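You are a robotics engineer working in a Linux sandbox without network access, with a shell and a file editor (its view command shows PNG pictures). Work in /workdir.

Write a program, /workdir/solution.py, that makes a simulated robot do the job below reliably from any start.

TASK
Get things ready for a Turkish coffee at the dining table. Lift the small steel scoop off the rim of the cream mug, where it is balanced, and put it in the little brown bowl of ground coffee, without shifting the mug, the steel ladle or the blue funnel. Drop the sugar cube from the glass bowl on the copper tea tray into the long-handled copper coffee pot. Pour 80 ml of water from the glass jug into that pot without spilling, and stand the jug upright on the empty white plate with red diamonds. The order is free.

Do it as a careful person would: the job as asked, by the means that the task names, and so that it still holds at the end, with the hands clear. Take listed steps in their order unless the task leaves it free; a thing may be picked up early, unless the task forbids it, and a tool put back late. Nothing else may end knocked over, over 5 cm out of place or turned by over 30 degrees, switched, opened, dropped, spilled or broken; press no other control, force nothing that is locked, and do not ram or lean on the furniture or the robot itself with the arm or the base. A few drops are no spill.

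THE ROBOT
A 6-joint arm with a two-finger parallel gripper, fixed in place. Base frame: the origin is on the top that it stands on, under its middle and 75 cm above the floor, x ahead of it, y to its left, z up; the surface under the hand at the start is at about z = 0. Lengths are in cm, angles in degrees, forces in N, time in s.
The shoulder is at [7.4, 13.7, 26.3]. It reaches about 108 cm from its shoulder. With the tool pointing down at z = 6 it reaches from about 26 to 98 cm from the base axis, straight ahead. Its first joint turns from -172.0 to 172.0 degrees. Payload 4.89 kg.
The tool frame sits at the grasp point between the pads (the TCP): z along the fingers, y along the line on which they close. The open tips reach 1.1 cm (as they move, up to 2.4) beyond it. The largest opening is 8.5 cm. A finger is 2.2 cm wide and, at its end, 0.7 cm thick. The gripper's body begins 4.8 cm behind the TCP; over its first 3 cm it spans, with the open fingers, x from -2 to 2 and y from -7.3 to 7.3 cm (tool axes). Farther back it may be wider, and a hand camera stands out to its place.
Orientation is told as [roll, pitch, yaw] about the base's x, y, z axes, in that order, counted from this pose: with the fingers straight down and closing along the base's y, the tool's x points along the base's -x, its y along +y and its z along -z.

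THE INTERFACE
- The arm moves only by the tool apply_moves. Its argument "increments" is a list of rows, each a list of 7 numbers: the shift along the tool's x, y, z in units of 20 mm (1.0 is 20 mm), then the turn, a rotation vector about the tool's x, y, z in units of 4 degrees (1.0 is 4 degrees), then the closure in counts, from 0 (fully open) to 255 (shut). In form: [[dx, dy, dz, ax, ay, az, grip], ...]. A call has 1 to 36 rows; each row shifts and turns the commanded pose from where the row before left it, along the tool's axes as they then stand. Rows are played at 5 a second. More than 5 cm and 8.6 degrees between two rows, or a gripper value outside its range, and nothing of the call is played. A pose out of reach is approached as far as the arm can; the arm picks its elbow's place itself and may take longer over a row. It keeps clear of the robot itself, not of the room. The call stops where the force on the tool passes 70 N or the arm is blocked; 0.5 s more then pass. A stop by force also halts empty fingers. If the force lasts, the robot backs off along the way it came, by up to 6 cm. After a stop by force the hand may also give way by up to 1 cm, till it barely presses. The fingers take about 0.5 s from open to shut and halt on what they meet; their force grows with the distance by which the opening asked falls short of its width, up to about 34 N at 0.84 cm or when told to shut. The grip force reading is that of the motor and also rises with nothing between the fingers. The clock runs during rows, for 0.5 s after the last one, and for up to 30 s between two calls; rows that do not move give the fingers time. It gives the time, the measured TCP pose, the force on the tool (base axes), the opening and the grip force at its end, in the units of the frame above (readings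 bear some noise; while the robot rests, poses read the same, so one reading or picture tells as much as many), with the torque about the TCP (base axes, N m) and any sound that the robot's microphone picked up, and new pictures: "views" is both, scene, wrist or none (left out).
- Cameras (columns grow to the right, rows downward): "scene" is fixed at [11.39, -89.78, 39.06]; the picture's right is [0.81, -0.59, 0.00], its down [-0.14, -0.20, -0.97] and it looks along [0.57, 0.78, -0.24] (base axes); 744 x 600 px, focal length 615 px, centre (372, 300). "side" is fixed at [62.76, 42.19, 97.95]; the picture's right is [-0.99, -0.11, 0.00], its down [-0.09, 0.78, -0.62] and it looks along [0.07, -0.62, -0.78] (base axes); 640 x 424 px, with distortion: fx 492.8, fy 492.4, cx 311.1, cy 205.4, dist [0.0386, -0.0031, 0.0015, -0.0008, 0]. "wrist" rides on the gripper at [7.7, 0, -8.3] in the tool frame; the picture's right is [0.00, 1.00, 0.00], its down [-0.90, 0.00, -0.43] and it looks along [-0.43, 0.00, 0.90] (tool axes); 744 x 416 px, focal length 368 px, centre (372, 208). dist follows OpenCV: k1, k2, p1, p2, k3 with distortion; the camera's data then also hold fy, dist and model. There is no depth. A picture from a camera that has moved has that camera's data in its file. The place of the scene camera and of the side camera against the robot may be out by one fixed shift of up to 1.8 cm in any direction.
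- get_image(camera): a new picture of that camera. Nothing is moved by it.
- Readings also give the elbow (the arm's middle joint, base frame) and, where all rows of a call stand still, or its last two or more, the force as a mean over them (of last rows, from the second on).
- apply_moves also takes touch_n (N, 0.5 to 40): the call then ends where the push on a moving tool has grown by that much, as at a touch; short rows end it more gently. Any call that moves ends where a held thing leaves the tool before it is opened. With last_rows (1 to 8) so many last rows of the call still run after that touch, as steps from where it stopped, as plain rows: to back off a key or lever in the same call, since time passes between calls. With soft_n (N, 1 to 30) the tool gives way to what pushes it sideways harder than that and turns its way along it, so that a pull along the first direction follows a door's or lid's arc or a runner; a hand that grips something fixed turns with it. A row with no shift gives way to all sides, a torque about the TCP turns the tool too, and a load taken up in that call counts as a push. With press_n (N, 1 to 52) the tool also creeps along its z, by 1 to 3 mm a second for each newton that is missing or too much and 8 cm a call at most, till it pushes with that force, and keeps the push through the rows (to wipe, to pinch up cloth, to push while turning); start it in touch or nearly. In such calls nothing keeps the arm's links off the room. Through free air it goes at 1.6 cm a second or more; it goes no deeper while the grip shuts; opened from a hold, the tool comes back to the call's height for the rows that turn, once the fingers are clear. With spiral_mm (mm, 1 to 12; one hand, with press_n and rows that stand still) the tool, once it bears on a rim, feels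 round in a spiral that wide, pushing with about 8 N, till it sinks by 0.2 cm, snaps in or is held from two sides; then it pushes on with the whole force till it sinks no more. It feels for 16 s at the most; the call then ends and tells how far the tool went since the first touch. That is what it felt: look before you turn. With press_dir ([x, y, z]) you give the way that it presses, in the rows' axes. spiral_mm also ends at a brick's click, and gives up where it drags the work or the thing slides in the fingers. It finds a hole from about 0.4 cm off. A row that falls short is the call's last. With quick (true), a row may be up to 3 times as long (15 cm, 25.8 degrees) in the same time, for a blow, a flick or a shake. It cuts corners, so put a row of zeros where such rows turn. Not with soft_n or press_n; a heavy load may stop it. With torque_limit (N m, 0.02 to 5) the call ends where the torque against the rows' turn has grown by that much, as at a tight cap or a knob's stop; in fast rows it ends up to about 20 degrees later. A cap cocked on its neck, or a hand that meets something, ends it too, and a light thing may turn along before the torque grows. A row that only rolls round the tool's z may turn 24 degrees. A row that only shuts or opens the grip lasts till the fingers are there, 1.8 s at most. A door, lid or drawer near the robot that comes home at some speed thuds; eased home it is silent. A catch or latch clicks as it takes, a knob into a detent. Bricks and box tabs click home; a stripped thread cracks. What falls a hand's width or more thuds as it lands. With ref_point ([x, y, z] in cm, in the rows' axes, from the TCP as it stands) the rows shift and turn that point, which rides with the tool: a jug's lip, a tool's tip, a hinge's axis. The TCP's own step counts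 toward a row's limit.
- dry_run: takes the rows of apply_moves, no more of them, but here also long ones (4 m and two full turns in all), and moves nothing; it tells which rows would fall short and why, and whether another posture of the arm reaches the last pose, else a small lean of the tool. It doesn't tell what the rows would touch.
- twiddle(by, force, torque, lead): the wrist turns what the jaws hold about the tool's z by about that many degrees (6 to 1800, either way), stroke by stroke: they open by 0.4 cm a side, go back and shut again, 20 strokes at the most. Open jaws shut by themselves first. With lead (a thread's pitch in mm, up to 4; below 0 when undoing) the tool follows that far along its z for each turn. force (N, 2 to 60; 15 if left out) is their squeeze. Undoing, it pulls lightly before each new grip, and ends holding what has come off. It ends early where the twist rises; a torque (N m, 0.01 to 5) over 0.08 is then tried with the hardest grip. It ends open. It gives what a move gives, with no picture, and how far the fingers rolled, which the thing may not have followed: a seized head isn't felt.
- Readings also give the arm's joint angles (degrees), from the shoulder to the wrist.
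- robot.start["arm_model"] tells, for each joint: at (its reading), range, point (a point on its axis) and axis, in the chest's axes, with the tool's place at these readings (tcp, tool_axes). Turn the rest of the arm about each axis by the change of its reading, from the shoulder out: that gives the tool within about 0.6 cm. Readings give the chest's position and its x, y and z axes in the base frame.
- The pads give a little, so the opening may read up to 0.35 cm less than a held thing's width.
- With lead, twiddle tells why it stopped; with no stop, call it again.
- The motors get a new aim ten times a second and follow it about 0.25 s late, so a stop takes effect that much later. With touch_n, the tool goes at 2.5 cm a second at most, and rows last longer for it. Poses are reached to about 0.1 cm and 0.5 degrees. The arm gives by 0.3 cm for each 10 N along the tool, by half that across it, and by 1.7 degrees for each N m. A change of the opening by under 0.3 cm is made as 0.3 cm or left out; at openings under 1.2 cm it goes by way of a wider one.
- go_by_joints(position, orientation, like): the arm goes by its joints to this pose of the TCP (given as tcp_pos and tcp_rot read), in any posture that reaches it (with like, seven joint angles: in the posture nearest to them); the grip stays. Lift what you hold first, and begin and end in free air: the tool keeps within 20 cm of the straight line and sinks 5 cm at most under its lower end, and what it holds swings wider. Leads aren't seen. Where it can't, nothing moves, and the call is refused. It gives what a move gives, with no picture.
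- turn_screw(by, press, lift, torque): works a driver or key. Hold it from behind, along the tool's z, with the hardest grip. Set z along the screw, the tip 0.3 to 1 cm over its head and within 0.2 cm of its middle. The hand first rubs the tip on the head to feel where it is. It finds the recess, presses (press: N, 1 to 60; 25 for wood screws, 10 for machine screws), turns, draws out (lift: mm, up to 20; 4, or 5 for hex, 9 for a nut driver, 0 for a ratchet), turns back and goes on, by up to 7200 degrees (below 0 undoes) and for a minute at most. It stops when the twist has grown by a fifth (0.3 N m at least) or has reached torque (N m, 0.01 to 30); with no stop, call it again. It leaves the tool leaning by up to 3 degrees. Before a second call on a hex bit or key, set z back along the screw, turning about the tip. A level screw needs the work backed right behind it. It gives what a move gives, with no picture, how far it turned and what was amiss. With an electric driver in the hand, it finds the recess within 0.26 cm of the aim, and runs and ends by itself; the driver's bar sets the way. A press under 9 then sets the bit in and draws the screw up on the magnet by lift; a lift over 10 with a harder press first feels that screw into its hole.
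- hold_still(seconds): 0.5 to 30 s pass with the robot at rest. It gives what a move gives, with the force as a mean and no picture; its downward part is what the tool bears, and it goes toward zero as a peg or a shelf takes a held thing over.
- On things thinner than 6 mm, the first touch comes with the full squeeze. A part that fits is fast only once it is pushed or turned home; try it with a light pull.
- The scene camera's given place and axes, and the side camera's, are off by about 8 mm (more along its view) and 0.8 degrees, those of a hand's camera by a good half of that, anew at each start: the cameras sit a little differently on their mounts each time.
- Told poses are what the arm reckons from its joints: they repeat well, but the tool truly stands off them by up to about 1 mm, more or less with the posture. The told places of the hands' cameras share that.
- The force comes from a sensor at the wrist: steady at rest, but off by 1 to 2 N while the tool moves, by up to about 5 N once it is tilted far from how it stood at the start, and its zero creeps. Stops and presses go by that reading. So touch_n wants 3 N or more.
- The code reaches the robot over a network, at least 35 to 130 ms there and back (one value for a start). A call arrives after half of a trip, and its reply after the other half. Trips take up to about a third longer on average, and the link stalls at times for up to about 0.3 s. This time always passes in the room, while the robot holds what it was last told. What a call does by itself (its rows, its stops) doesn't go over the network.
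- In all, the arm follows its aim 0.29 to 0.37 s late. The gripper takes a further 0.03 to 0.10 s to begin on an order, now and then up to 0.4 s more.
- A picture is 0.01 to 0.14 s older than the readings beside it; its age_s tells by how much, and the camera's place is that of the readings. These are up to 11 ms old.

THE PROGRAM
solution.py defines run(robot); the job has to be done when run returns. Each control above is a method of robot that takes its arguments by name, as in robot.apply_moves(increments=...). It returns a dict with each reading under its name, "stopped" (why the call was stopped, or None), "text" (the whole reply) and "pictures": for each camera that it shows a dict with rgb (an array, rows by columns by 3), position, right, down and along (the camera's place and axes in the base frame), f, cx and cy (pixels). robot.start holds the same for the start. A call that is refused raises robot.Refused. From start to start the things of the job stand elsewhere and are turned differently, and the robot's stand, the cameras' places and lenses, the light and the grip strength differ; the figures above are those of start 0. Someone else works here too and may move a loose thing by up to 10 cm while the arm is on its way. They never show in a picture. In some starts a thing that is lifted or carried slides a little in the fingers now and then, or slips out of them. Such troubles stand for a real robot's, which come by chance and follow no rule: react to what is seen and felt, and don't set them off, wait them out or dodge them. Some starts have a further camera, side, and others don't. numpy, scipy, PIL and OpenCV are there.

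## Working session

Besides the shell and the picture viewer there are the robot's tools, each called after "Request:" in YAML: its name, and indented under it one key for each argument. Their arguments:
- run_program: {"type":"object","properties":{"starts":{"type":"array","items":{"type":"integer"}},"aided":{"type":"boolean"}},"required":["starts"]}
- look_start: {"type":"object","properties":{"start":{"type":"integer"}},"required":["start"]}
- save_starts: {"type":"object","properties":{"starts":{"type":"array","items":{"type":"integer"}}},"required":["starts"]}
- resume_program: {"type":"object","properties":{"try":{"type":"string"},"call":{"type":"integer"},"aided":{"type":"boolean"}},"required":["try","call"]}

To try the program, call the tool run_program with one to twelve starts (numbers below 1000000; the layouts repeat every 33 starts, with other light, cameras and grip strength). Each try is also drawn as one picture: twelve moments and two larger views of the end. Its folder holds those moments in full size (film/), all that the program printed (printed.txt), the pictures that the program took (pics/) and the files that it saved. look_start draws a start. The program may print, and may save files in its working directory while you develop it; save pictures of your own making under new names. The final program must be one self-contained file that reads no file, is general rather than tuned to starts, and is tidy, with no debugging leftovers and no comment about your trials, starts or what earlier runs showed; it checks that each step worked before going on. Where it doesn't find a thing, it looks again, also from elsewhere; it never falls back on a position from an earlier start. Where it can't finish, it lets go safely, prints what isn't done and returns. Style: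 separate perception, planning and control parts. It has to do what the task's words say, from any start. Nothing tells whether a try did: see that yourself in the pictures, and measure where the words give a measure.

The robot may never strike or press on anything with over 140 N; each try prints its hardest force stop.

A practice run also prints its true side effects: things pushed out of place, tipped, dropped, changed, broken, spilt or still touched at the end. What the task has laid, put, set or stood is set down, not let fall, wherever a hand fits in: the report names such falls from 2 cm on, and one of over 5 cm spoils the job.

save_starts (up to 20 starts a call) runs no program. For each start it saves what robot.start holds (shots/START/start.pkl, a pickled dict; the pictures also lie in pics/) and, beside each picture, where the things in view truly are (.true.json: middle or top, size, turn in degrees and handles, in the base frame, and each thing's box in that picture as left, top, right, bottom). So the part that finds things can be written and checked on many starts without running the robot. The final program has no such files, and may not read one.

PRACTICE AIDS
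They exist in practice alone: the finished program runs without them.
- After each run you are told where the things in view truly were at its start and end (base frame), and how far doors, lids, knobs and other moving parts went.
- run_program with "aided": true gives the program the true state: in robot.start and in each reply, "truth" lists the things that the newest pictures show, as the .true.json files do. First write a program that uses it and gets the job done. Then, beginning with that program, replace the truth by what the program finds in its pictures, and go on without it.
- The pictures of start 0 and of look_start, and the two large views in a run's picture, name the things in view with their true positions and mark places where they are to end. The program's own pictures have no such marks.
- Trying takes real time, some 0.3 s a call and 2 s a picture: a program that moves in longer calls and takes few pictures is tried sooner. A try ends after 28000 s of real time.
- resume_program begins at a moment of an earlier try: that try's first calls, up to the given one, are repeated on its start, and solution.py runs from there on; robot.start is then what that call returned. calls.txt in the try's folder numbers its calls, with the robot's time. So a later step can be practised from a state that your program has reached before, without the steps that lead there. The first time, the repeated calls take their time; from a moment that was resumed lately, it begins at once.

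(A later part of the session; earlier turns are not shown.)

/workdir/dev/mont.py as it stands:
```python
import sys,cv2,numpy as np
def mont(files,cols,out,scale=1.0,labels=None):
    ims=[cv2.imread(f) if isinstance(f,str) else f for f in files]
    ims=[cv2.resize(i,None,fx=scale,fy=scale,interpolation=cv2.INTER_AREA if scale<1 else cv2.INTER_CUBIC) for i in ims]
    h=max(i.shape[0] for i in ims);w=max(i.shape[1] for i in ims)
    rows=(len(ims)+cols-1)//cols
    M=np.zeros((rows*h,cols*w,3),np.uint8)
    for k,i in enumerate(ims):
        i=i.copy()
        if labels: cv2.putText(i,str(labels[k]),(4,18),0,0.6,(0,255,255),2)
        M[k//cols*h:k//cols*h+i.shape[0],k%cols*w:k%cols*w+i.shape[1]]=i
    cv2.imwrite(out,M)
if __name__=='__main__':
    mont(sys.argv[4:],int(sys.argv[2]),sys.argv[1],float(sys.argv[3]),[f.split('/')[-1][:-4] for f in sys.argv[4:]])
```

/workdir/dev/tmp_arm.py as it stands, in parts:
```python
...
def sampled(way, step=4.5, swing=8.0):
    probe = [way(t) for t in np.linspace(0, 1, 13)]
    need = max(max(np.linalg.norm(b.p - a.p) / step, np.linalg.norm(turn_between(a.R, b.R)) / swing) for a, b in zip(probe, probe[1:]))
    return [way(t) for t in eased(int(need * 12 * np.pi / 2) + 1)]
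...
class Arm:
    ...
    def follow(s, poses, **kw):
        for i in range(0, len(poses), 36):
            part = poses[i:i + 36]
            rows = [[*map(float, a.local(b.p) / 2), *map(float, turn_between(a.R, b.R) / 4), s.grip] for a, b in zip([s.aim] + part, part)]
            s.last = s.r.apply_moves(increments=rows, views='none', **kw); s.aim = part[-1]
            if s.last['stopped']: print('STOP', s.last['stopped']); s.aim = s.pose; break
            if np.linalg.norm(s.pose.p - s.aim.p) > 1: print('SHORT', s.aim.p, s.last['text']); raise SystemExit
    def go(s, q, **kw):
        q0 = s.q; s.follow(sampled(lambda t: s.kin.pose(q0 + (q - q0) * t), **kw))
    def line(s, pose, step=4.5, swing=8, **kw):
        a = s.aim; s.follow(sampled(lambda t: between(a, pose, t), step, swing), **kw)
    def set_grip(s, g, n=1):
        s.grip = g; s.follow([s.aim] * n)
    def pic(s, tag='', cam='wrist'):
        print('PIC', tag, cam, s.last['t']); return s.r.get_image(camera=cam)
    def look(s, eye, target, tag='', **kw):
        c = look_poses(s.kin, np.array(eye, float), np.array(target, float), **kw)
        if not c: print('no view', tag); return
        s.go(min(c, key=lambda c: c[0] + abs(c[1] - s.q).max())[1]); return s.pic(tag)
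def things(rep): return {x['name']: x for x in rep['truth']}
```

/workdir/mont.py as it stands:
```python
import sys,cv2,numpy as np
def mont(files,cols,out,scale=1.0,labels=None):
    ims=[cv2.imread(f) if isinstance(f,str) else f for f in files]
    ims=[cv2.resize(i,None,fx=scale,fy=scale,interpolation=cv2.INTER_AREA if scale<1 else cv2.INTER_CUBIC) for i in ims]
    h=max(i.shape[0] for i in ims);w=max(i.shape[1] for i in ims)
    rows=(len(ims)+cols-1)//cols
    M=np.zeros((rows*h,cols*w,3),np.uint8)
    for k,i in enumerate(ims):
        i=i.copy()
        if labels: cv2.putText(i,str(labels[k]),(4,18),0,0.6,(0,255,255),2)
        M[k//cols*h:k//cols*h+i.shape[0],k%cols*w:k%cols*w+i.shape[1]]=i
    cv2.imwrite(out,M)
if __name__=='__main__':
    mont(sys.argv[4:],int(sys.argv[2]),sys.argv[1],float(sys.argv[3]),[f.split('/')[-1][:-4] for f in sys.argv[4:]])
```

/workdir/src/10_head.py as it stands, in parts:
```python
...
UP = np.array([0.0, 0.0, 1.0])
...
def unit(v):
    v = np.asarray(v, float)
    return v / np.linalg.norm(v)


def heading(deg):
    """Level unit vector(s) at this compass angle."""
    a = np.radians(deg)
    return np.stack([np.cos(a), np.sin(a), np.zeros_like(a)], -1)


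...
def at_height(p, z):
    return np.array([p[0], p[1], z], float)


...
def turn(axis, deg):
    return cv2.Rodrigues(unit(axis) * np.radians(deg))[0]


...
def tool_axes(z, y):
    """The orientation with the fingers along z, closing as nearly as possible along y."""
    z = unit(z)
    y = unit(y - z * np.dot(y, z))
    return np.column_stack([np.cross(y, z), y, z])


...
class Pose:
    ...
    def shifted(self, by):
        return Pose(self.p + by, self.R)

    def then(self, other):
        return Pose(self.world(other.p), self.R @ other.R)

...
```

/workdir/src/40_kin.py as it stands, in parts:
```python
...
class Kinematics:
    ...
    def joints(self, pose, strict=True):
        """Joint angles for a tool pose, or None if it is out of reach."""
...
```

View /workdir/v/a.png

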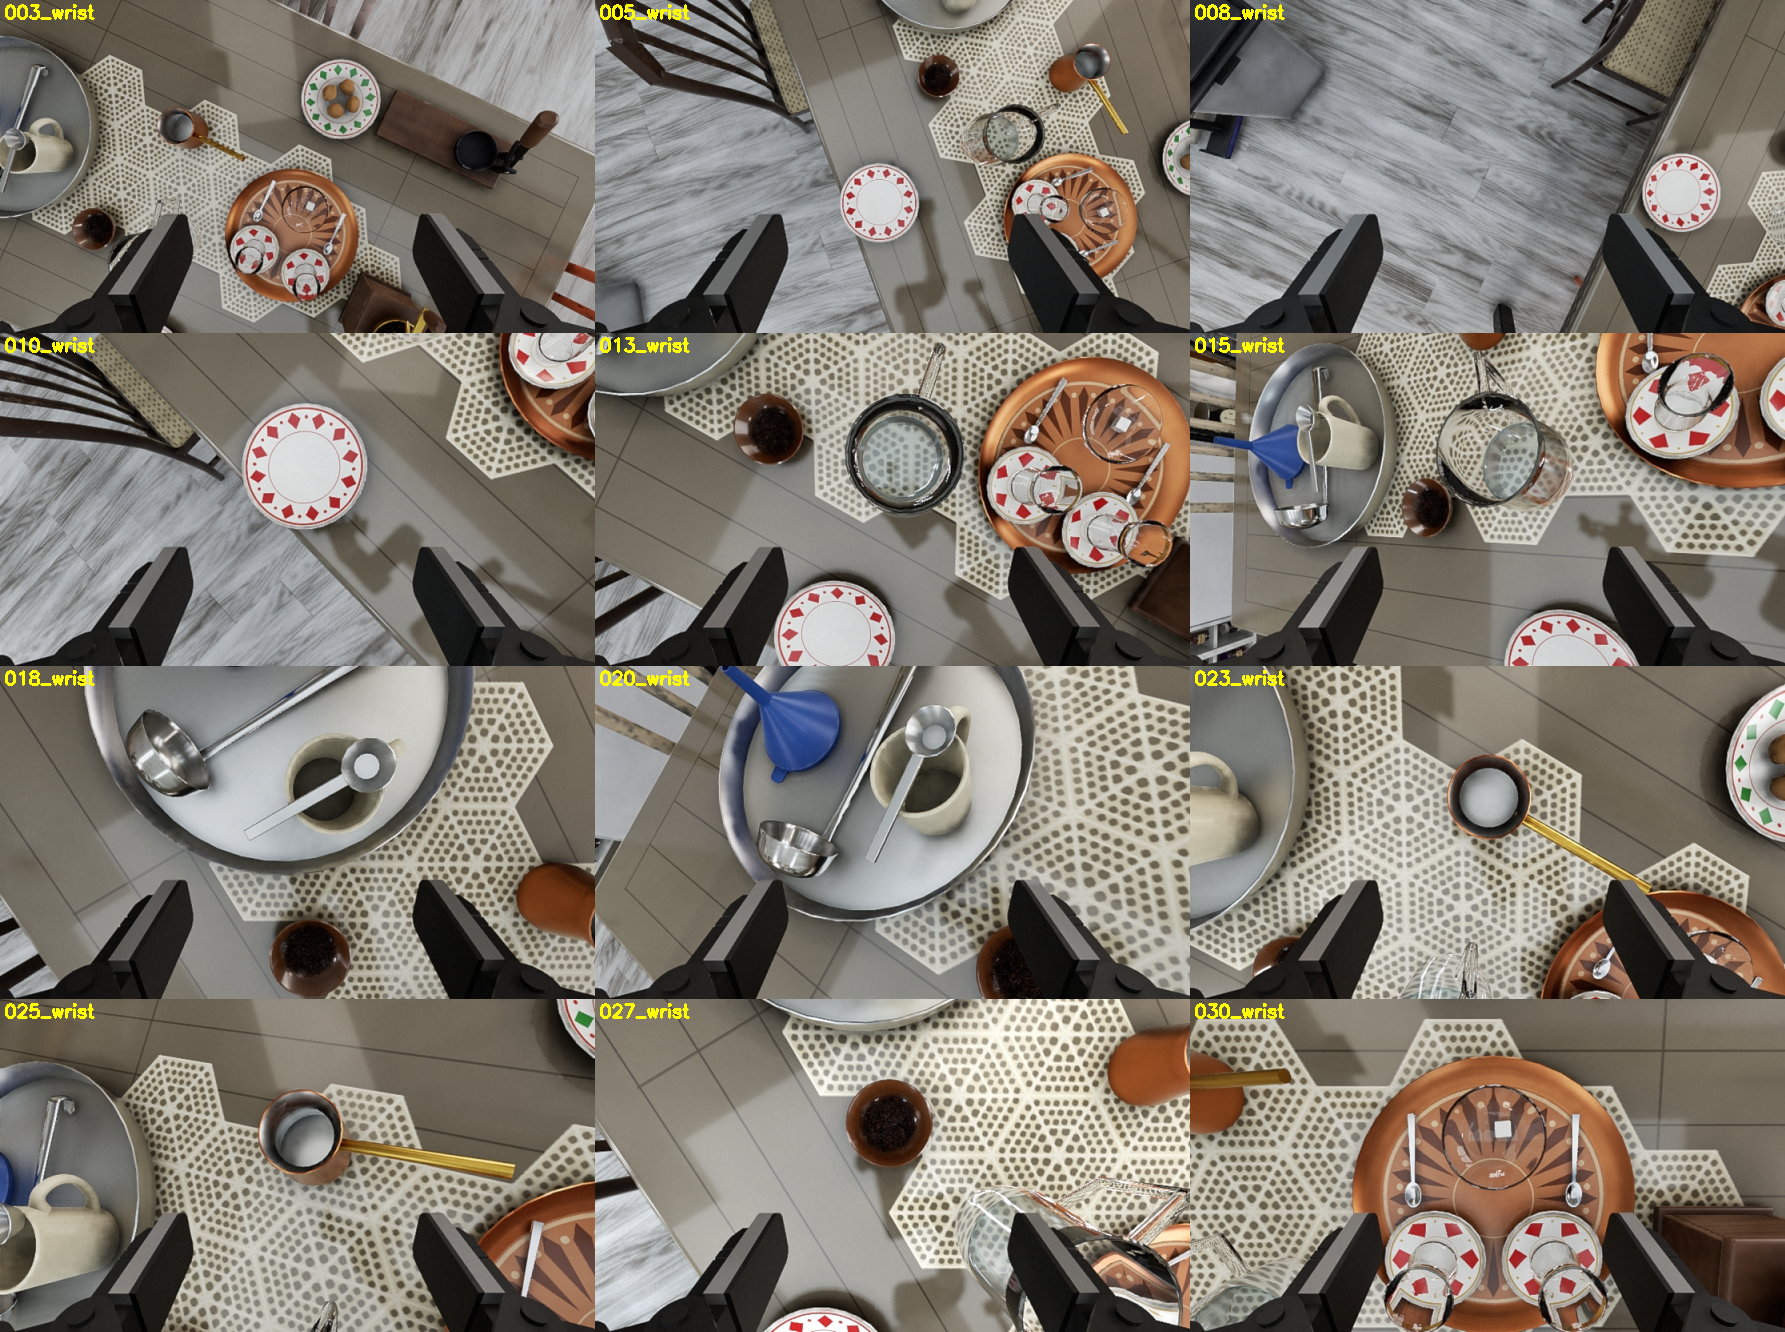

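```bash
cd /workdir; cat > dev/e6.py <<'E'
def run(robot):
    a = Arm(robot); T = things(robot.start); k = a.kin
    j = T['glass jug']; J = at_height(np.array(j['centre']) - 2.58 * heading(j['yaw']), 0)
    t = T['copper coffee pot']; pot = at_height(np.array(t['centre']) - 5.55 * heading(t['yaw']), 8.3)
    plate = at_height(T['meze plate']['centre'], 0)
    def levels(C, tag):
        inward = unit(at_height(k.base - C, 0)); side = np.cross(inward, UP)
        a.look(at_height(C, 36), at_height(C, 15), tag + '_top')
        for s in (1, -1): a.look(at_height(C, 34) + 8 * s * side, at_height(C, 14), tag + '_side')
    levels(J, 'jug0')
    grip = Pose(np.array([4.35, 0, 12.8]), tool_axes([np.sin(np.radians(1)), 0, -1], np.array([1.0, 0, 0])))
    def jug(p, az): return Pose(p, turn(UP, az))
    def st(tag):
        r = a.last; t = things(robot.get_image(camera='side')).get('glass jug')
        print(tag, r['t'], r['tcp_pos'], r['tcp_rot'], r['contact_force'], round(np.hypot(*r['moment'][:2]), 2), r['gripper_width'], r['grasp_force'], [v for k, v in t.items() if k not in ('name', 'size', 'box', 'handles')])
    da = j['yaw'] + 90; G = jug(J, da).then(grip)
    a.line(a.aim.shifted(5 * UP)); a.go(k.joints(G.shifted(12 * UP))); a.set_grip(150); a.line(G, 2, touch_n=6); a.set_grip(255, 3); st('shut')
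    a.line(G.shifted(12 * UP), 2); st('up'); a.pic('held')
    az = 30
    def pour(th):
        R = turn(np.cross(heading(az), UP), th) @ turn(UP, az)
        z = max(pot[2] + 2.2, 5 + 17 * np.cos(np.radians(th)) + 1, pot[2] + 2.2 + (60 - th) * 0.25)
        return Pose(at_height(pot + 1.0 * heading(az), z) - R @ [-4.7, 0, 17.1], R).then(grip)
    for th in (0, 30, 60, 70, 80): print(th, pour(th).p.round(1), k.joints(pour(th), False).round(0))
    a.go(k.joints(pour(0)), step=3, swing=6); a.follow(sampled(lambda t: pour(60 * t), 3, 5)); st('60'); a.pic('held60')
    def watch(n):
        out = []
        for i in range(n):
            r = robot.hold_still(seconds=0.5); out.append((r['t'], r['mean force'][2]))
        print('W', a.last['t'], a.last['tcp_rot'], out[0][0], out[-1][0], ' '.join('%d' % round((f - out[0][1]) * 102) for _, f in out))
    for th, n in ((63, 5), (66, 8), (69, 25), (72, 25), (75, 25)):
        a.follow([pour(th)]); watch(2); a.pic('flow', 'scene'); watch(n); st(th)
    a.pic('held75')
    a.follow(sampled(lambda t: pour(75 * (1 - t)), 3, 5)); st('back')
    P = jug(plate + 0.7 * UP, 140).then(grip); a.line(a.aim.shifted(4 * UP), 2)
    a.go(k.joints(P.shifted(13 * UP)), step=3, swing=6); a.line(P.shifted(1.5 * UP), 2)
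    for i in range(7):
        a.follow([a.aim.shifted(-0.3 * UP)]); print(a.last['tcp_pos'], a.last['contact_force'])
        if a.last['contact_force'][2] > -2: break
    st('down'); a.set_grip(150, 3); a.line(a.aim.shifted(14 * UP), 2); st('left')
    levels(plate, 'jug1')
    inward = unit(at_height(k.base - pot, 0)); a.look(at_height(pot, 26), pot, 'pot'); a.look(at_height(pot, 25) + 8 * inward, pot, 'pot')
E
cat src/10_head.py src/40_kin.py dev/tmp_arm.py dev/e6.py > solution.py
```

```text
(no output)
```

Request:
run_program:
  starts: [0]
  aided: true

```text
start 0: the program ran to its end; ended at 189 s after 156 calls; force stops 0; side effects: cezve tipped; spilled 163 ml or g; cezve was pushed out of place; something was spilt; picture: runs/009_start0/film.png
truly, at the start (base frame, cm): ladle middle [111.0, -27.0, 4.8], turned 90.0 degrees; funnel middle [122.0, -26.0, 6.7], turned 90.0 degrees; mug middle [101.0, -27.8, 5.2], turned -90.0 degrees; coffee scoop middle [101.0, -24.3, 9.9], turned 90.0 degrees; ground coffee bowl middle [81.3, -27.4, 1.5], turned 71.0 degrees; sugar cube middle [46.1, -39.4, 1.5], turned 4.0 degrees; copper coffee pot middle [71.5, -43.0, 5.3], turned 180.0 degrees; glass jug middle [81.9, -1.9, 8.5], turned 66.0 degrees; meze plate middle [51.9, -2.2, 1.3], turned -111.0 degrees
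truly, at the end (base frame, cm): ladle middle [111.0, -27.0, 4.8], turned 90.0 degrees; funnel middle [122.0, -26.0, 6.7], turned 90.0 degrees; mug middle [101.0, -27.8, 5.2], turned -90.0 degrees; coffee scoop middle [101.0, -24.3, 9.9], turned 90.0 degrees; ground coffee bowl middle [81.4, -27.1, 1.5], turned 76.0 degrees; sugar cube middle [46.1, -39.4, 1.5], turned 4.0 degrees; copper coffee pot middle [74.7, -31.0, 2.7], turned 133.0 degrees; glass jug middle [53.2, -0.6, 9.5], turned 50.0 degrees; meze plate middle [51.9, -2.2, 1.3], turned -111.0 degrees; tea spoon middle [55.5, -36.1, 0.6], turned 90.0 degrees; tea glass middle [53.0, -26.0, 5.6], turned 0.0 degrees; tea saucer middle [53.0, -26.0, 1.5], turned 0.0 degrees; sugar bowl middle [47.0, -38.5, 2.0], turned 0.0 degrees; tea tray middle [47.0, -32.0, 1.0], turned 0.0 degrees; walnut middle [52.8, -63.0, 2.6], turned 90.0 degrees; walnut middle [50.0, -60.2, 2.6], turned -180.0 degrees
truly, parts that move: coffee mill crank turns from 0 (shut) to 360 (open) degrees: -0 at the start, -0 to -0 on the way, -0 at the end
.8, -1.9, 20.5], 66.0, 1, [11.9, 29.1]]
PIC held wrist 27.9
0 [ 85.8 -38.   21.2] [-34.  63.  27.  91.  89.  26.]
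30 [ 86.6 -37.5  21.5] [-41.  53.  54. 118.  61.  21.]
60 [ 85.1 -38.4  20.2] [-49.  55.  69. 143.  31.  22.]
70 [ 84.1 -38.9  18.8] [-51.  60.  70. 155.  21.  26.]
80 [ 82.9 -39.6  18.7] [-53.  67.  67. 173.  12.  40.]
60 40.0 [85.08, -38.28, 20.14] [60.8, 0.0, -59.9] [-0.7, -1.3, -7.1] 0.34 0.48 32.1 [[87.6, -39.9, 14.2], -60.0, 59, [5.3, 23.2]]
PIC held60 wrist 40.0
W 41.0 [63.9, 0.0, -59.9] 42.1 43.2 0 1
PIC flow scene 41.0
W 41.0 [63.9, 0.0, -59.9] 44.3 48.5 0 1 0 1 4
63 41.0 [84.8, -38.5, 19.77] [63.9, 0.0, -59.9] [-0.2, -0.9, -7.2] 0.42 0.48 32.6 [[87.6, -39.9, 14.0], -60.0, 62, [5.3, 22.6]]
W 50.4 [67.0, 0.0, -60.0] 51.4 52.4 0 -1
PIC flow scene 50.4
W 50.4 [67.0, 0.0, -60.0] 53.5 60.9 0 0 2 5 4 3 6 7
66 50.4 [84.5, -38.66, 19.43] [67.0, 0.0, -60.0] [-0.3, -1.7, -7.2] 0.42 0.48 31.7 [[87.5, -39.9, 13.7], -60.0, 65, [5.3, 22.1]]
W 61.8 [69.8, -0.1, -60.0] 62.9 63.9 0 -3
PIC flow scene 61.8
W 61.8 [69.8, -0.1, -60.0] 65.1 90.1 0 2 1 3 3 8 7 6 7 11 12 11 13 12 14 17 17 14 16 16 18 17 17 17 17
69 61.8 [84.24, -38.9, 18.97] [69.8, -0.1, -60.0] [0.0, -1.9, -7.0] 0.47 0.48 32.3 [[87.5, -40.0, 13.4], -60.0, 68, [5.3, 21.5]]
W 91.1 [73.0, 0.2, -60.0] 92.2 93.2 0 9
PIC flow scene 91.1
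W 91.1 [73.0, 0.2, -60.0] 94.3 119.4 0 8 14 17 23 26 29 27 30 30 31 31 33 35 35 35 34 32 32 35 35 35 35 37 35
72 91.1 [83.91, -39.04, 18.52] [73.0, 0.2, -60.0] [-0.6, -2.5, -6.9] 0.45 0.48 31.8 [[87.4, -40.0, 13.0], -60.0, 71, [5.3, 20.8]]
W 120.4 [75.9, 0.1, -60.0] 121.4 122.5 0 12
PIC flow scene 120.4
W 120.4 [75.9, 0.1, -60.0] 123.5 148.6 0 4 9 11 12 17 19 24 23 28 31 30 31 30 31 33 34 35 35 36 39 38 38 37 37
75 120.4 [83.52, -39.2, 18.12] [75.9, 0.1, -60.0] [-0.5, -2.2, -5.6] 0.55 0.48 32.3 [[87.3, -40.0, 12.8], -60.0, 74, [5.4, 20.2]]
PIC held75 wrist 120.4
back 155.3 [85.75, -37.94, 21.18] [1.4, 0.2, -60.1] [0.2, -0.4, -7.0] 0.31 0.48 31.8 [[83.3, -42.2, 16.3], -60.0, 3, [7.4, 25.2]]
[48.49, 0.69, 14.73] [0.2, -1.1, -6.5]
[48.55, 0.62, 14.45] [-0.4, -0.5, -6.0]
[48.51, 0.62, 14.41] [-2.6, -0.9, 1.2]
down 171.4 [48.51, 0.62, 14.41] [1.0, -0.2, 50.0] [-2.6, -0.9, 1.2] 0.29 0.48 32.1 [[53.4, -0.1, 9.6], 50.0, 2, [0.8, 18.4]]
left 176.3 [48.52, 0.61, 28.12] [0.9, -0.2, 50.0] [-0.6, -0.1, -0.7] 0.09 3.47 0.1 [[53.2, -0.6, 9.5], 50.0, 0, [1.0, 18.0]]
PIC jug1_top wrist 178.1
PIC jug1_side wrist 180.0
PIC jug1_side wrist 182.8
PIC pot wrist 187.0
PIC pot wrist 189.3
```

```bash
cd /workdir; R=$(ls -d runs/* | tail -1); grep -v PIC $R/printed.txt | head -18 | cut -c1-200;  python3 mont.py v/a.png 3 0.85 $(ls $R/pics/*wrist.png | sed -n '2,4p;8,12p') $(ls $R/pics/*scene.png | tail -2 | head -1)
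```

```text
shut 25.0 [76.88, -2.5, 12.77] [1.6, -0.3, 66.0] [0.1, 0.0, 0.8] 0.29 0.48 32.0 [[81.9, -1.8, 8.5], 66.0, 0, [0.0, 17.1]]
up 27.9 [76.79, -2.5, 24.73] [1.1, -0.1, 66.0] [-0.6, -0.9, -8.6] 0.33 0.48 32.2 [[81.8, -1.9, 20.5], 66.0, 1, [11.9, 29.1]]
0 [ 85.8 -38.   21.2] [-34.  63.  27.  91.  89.  26.]
30 [ 86.6 -37.5  21.5] [-41.  53.  54. 118.  61.  21.]
60 [ 85.1 -38.4  20.2] [-49.  55.  69. 143.  31.  22.]
70 [ 84.1 -38.9  18.8] [-51.  60.  70. 155.  21.  26.]
80 [ 82.9 -39.6  18.7] [-53.  67.  67. 173.  12.  40.]
60 40.0 [85.08, -38.28, 20.14] [60.8, 0.0, -59.9] [-0.7, -1.3, -7.1] 0.34 0.48 32.1 [[87.6, -39.9, 14.2], -60.0, 59, [5.3, 23.2]]
W 41.0 [63.9, 0.0, -59.9] 42.1 43.2 0 1
W 41.0 [63.9, 0.0, -59.9] 44.3 48.5 0 1 0 1 4
63 41.0 [84.8, -38.5, 19.77] [63.9, 0.0, -59.9] [-0.2, -0.9, -7.2] 0.42 0.48 32.6 [[87.6, -39.9, 14.0], -60.0, 62, [5.3, 22.6]]
W 50.4 [67.0, 0.0, -60.0] 51.4 52.4 0 -1
W 50.4 [67.0, 0.0, -60.0] 53.5 60.9 0 0 2 5 4 3 6 7
66 50.4 [84.5, -38.66, 19.43] [67.0, 0.0, -60.0] [-0.3, -1.7, -7.2] 0.42 0.48 31.7 [[87.5, -39.9, 13.7], -60.0, 65, [5.3, 22.1]]
W 61.8 [69.8, -0.1, -60.0] 62.9 63.9 0 -3
W 61.8 [69.8, -0.1, -60.0] 65.1 90.1 0 2 1 3 3 8 7 6 7 11 12 11 13 12 14 17 17 14 16 16 18 17 17 17 17
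69 61.8 [84.24, -38.9, 18.97] [69.8, -0.1, -60.0] [0.0, -1.9, -7.0] 0.47 0.48 32.3 [[87.5, -40.0, 13.4], -60.0, 68, [5.3, 21.5]]
W 91.1 [73.0, 0.2, -60.0] 92.2 93.2 0 9
```

View /workdir/v/a.png

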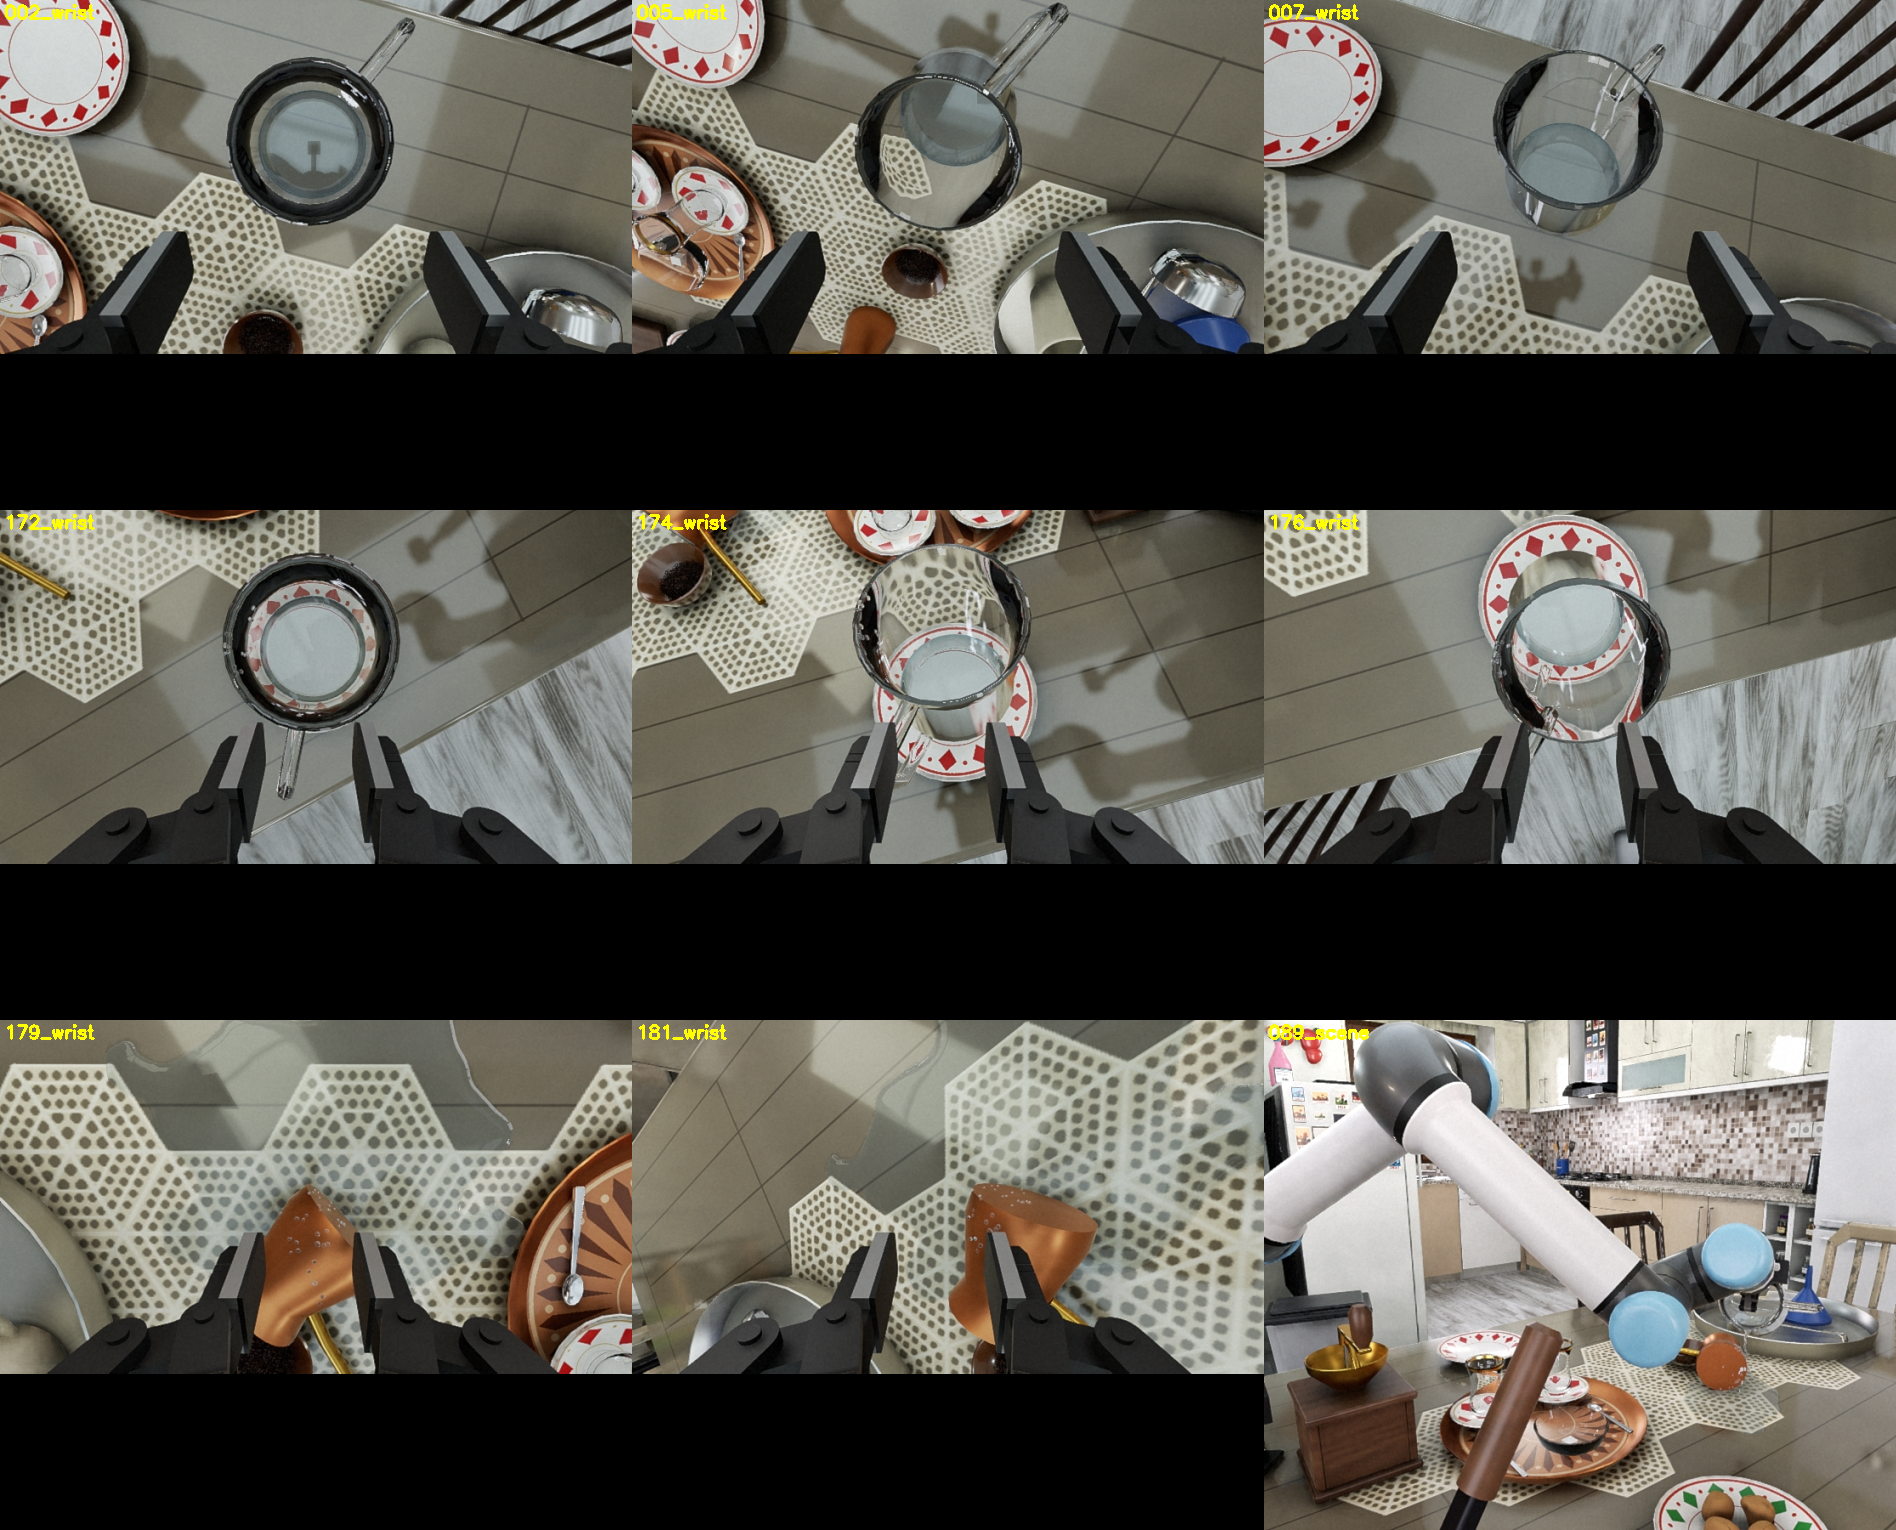

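```bash
cd /workdir && ls -la . src dev runs && cat src/10_head.py && cat src/40_kin.py
```

```text
.:
total 56
drwxr-xr-x  9 agent agent  4096 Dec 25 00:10 .
drwxr-xr-x 22 root  root   4096 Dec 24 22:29 ..
drwxr-xr-x  2 agent agent  4096 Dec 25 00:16 dev
-rw-r--r--  1 agent agent   769 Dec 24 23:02 mont.py
drwxr-xr-x  2 agent agent  4096 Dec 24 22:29 pics
drwxr-xr-x 14 agent agent  4096 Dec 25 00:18 runs
drwxr-xr-x 35 agent agent  4096 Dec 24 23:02 shots
-rw-r--r--  1 agent agent 11936 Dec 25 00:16 solution.py
drwxr-xr-x  2 agent agent  4096 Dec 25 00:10 src
drwxr-xr-x  3 agent agent  4096 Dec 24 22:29 start0
-rw-r--r--  1 agent agent   794 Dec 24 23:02 tt.py
drwxr-xr-x  2 agent agent  4096 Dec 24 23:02 v

dev:
total 64
drwxr-xr-x 2 agent agent 4096 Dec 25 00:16 .
drwxr-xr-x 9 agent agent 4096 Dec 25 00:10 ..
-rw-r--r-- 1 agent agent 5020 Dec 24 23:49 base0.py
-rw-r--r-- 1 agent agent 3161 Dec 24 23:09 cal0.py
-rw-r--r-- 1 agent agent 1220 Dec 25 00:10 d1.py
-rw-r--r-- 1 agent agent 1734 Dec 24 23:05 e1.py
-rw-r--r-- 1 agent agent 1111 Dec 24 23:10 e2.py
-rw-r--r-- 1 agent agent 1496 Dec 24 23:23 e3.py
-rw-r--r-- 1 agent agent 2247 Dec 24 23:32 e4.py
-rw-r--r-- 1 agent agent 2076 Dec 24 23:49 e5.py
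-rw-r--r-- 1 agent agent 2957 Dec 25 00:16 e6.py
-rw-r--r-- 1 agent agent  184 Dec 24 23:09 fix.npy
-rw-r--r-- 1 agent agent 1402 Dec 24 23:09 m1.py
-rw-r--r-- 1 agent agent  769 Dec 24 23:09 mont.py
-rw-r--r-- 1 agent agent 2584 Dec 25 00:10 tmp_arm.py

runs:
total 56
drwxr-xr-x 14 agent agent 4096 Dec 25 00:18 .
drwxr-xr-x  9 agent agent 4096 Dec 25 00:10 ..
drwxr-xr-x  4 agent agent 4096 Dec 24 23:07 003_start0
drwxr-xr-x  4 agent agent 4096 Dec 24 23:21 004_start0
drwxr-xr-x  4 agent agent 4096 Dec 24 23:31 005_start0
drwxr-xr-x  4 agent agent 4096 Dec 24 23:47 006_start0
drwxr-xr-x  4 agent agent 4096 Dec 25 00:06 007_start0
drwxr-xr-x  4 agent agent 4096 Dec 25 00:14 008_start1
drwxr-xr-x  4 agent agent 4096 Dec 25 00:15 008_start23
drwxr-xr-x  4 agent agent 4096 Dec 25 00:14 008_start27
drwxr-xr-x  4 agent agent 4096 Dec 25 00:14 008_start29
drwxr-xr-x  4 agent agent 4096 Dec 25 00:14 008_start5
drwxr-xr-x  4 agent agent 4096 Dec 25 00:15 008_start9
drwxr-xr-x  4 agent agent 4096 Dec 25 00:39 009_start0

src:
total 16
drwxr-xr-x 2 agent agent 4096 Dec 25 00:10 .
drwxr-xr-x 9 agent agent 4096 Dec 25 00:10 ..
-rw-r--r-- 1 agent agent 2562 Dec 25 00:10 10_head.py
-rw-r--r-- 1 agent agent 3833 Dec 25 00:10 40_kin.py
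"""Gets things ready for a Turkish coffee: sugar and water into the pot, jug onto the plate, scoop into the bowl.

Parts: geometry, perception (pictures -> places), planning (places -> arm paths), control (paths -> robot calls)
and the job itself. Lengths are in cm, angles in degrees, forces in N, volumes in ml.
"""
from dataclasses import dataclass

import cv2
import numpy as np
from scipy.ndimage import map_coordinates
from scipy.optimize import least_squares, minimize
from scipy.spatial.transform import Rotation


class Trouble(Exception):
    """A step could not be done as planned."""


# ======================================================================================================================
# Geometry
# ======================================================================================================================

UP = np.array([0.0, 0.0, 1.0])
TOOL_DOWN = np.diag([-1.0, 1.0, -1.0])


def unit(v):
    v = np.asarray(v, float)
    return v / np.linalg.norm(v)


def heading(deg):
    """Level unit vector(s) at this compass angle."""
    a = np.radians(deg)
    return np.stack([np.cos(a), np.sin(a), np.zeros_like(a)], -1)


def bearing(v):
    return float(np.degrees(np.arctan2(v[1], v[0])))


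def wrap(deg, period=360.0):
    return (deg + period / 2) % period - period / 2


def at_height(p, z):
    return np.array([p[0], p[1], z], float)


def apart(a, b):
    """Level distance."""
    return float(np.hypot(a[0] - b[0], a[1] - b[1]))


def turn(axis, deg):
    return cv2.Rodrigues(unit(axis) * np.radians(deg))[0]


def turn_between(a, b):
    """Rotation vector in degrees, in the axes of a, that takes orientation a to b."""
    return np.degrees(Rotation.from_matrix(a.T @ b).as_rotvec())


def tool_axes(z, y):
    """The orientation with the fingers along z, closing as nearly as possible along y."""
    z = unit(z)
    y = unit(y - z * np.dot(y, z))
    return np.column_stack([np.cross(y, z), y, z])


def eased(count):
    """Fractions of a way, from rest to rest."""
    return (1 - np.cos(np.pi * np.arange(1, count + 1) / count)) / 2


@dataclass
class Pose:
    p: np.ndarray
    R: np.ndarray

    def world(self, local):
        return self.p + np.asarray(local, float) @ self.R.T

    def local(self, world):
        return (np.asarray(world, float) - self.p) @ self.R

    def shifted(self, by):
        return Pose(self.p + by, self.R)

    def then(self, other):
        return Pose(self.world(other.p), self.R @ other.R)

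    def inverse(self):
        return Pose(-self.p @ self.R, self.R.T)


# ======================================================================================================================
# Planning
# ======================================================================================================================

CAMERA_IN_TOOL = Pose(np.array([7.7, 0.0, -8.3]),
                      np.column_stack([[0, 1, 0], unit([-0.902, 0, -0.431]), unit([-0.431, 0, 0.902])]))


class Kinematics:
    """The six-joint arm in its elbow-up posture."""

    def __init__(self, start):
        model, chest = start["arm_model"], np.array(start["chest position"])
        point, axis = np.array(model["point"]) + chest, np.array(model["axis"])
        self.base = point[0]
        self.offset = (point[5] - point[0]) @ axis[1]
        self.upper = np.linalg.norm(np.cross(point[3] - point[1], axis[1]))
        self.fore = np.linalg.norm(np.cross(point[4] - point[3], axis[1]))
        self.wrist = (point[5] - point[6]) @ axis[5]
        self.hand = (model["tcp"] + chest - point[5]) @ axis[6]
        self.limits = np.array(model["range"])[[0, 1, 3, 4, 5, 6]] + [4.0, -4.0]
        self.limits[2, 0] = 12.0                      # short of the stretched elbow
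        self.limits[4] = 15.0, 165.0                  # short of the wrist's singular postures

    def joints(self, pose, strict=True):
        """Joint angles for a tool pose, or None if it is out of reach."""
        x, z = pose.R[:, 0], pose.R[:, 2]
        centre = pose.p - self.hand * z - self.base
        span = np.hypot(centre[0], centre[1])
        if span < self.offset + 5:
            return None
        q1 = np.arctan2(centre[1], centre[0]) - np.arcsin(self.offset / span)
        out, side = np.array([np.cos(q1), np.sin(q1), 0]), np.array([-np.sin(q1), np.cos(q1), 0])
        link = unit(np.cross(side, z))
        far, high = (centre + self.wrist * link) @ out, centre[2] + self.wrist * link[2]
        bend = (far ** 2 + high ** 2 - self.upper ** 2 - self.fore ** 2) / (2 * self.upper * self.fore)
        if strict and abs(bend) > 1:
            return None
        q3 = np.arccos(np.clip(bend, -1, 1))
        q2 = np.arctan2(far, high) - np.arctan2(self.fore * np.sin(q3), self.upper + self.fore * np.cos(q3))
        q4 = q2 + q3 - np.arctan2(link[2], -link @ out)
        q = np.degrees([q1, q2, q3, q4, np.arccos(side @ z), np.arctan2(np.cross(link, x) @ z, link @ x)])
        q[3] = wrap(q[3] - 100) + 100
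        if strict and (np.any(q < self.limits[:, 0]) or np.any(q > self.limits[:, 1])):
            return None
        return q

    def chain(self, q):
        """Elbow, first wrist joint, the side of the arm's plane, the wrist link's direction and the tool pose."""
        out, side = heading(q[0]), heading(q[0] + 90)
        a, b, c = np.radians([q[1], q[1] + q[2], q[1] + q[2] - q[3]])
        elbow = self.base + self.upper * (np.sin(a) * out + np.cos(a) * UP)
        wrist = elbow + self.fore * (np.sin(b) * out + np.cos(b) * UP) + self.offset * side
        link = np.sin(c) * UP - np.cos(c) * out
        z = turn(link, q[4]) @ side
        x = turn(z, q[5]) @ link
        tool = Pose(wrist - self.wrist * link + self.hand * z, np.column_stack([x, np.cross(z, x), z]))
        return elbow, wrist, side, link, tool

    def pose(self, q):
        return self.chain(q)[-1]

    def arm_balls(self, q):
        """Balls (x, y, z, radius) that cover the forearm and the wrist."""
        elbow, wrist, side, link, tool = self.chain(q)
        end, centre, z = wrist - self.offset * side, wrist - self.wrist * link, tool.R[:, 2]
        points = [np.linspace(elbow, end, 9), np.linspace(end - 1.5 * side, wrist, 4),
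                  np.linspace(wrist + 1.5 * link, centre, 4), np.linspace(centre - 1.5 * z, centre + 10 * z, 4)]
        return np.column_stack([np.vstack(points), np.full(21, 4.8)])
```

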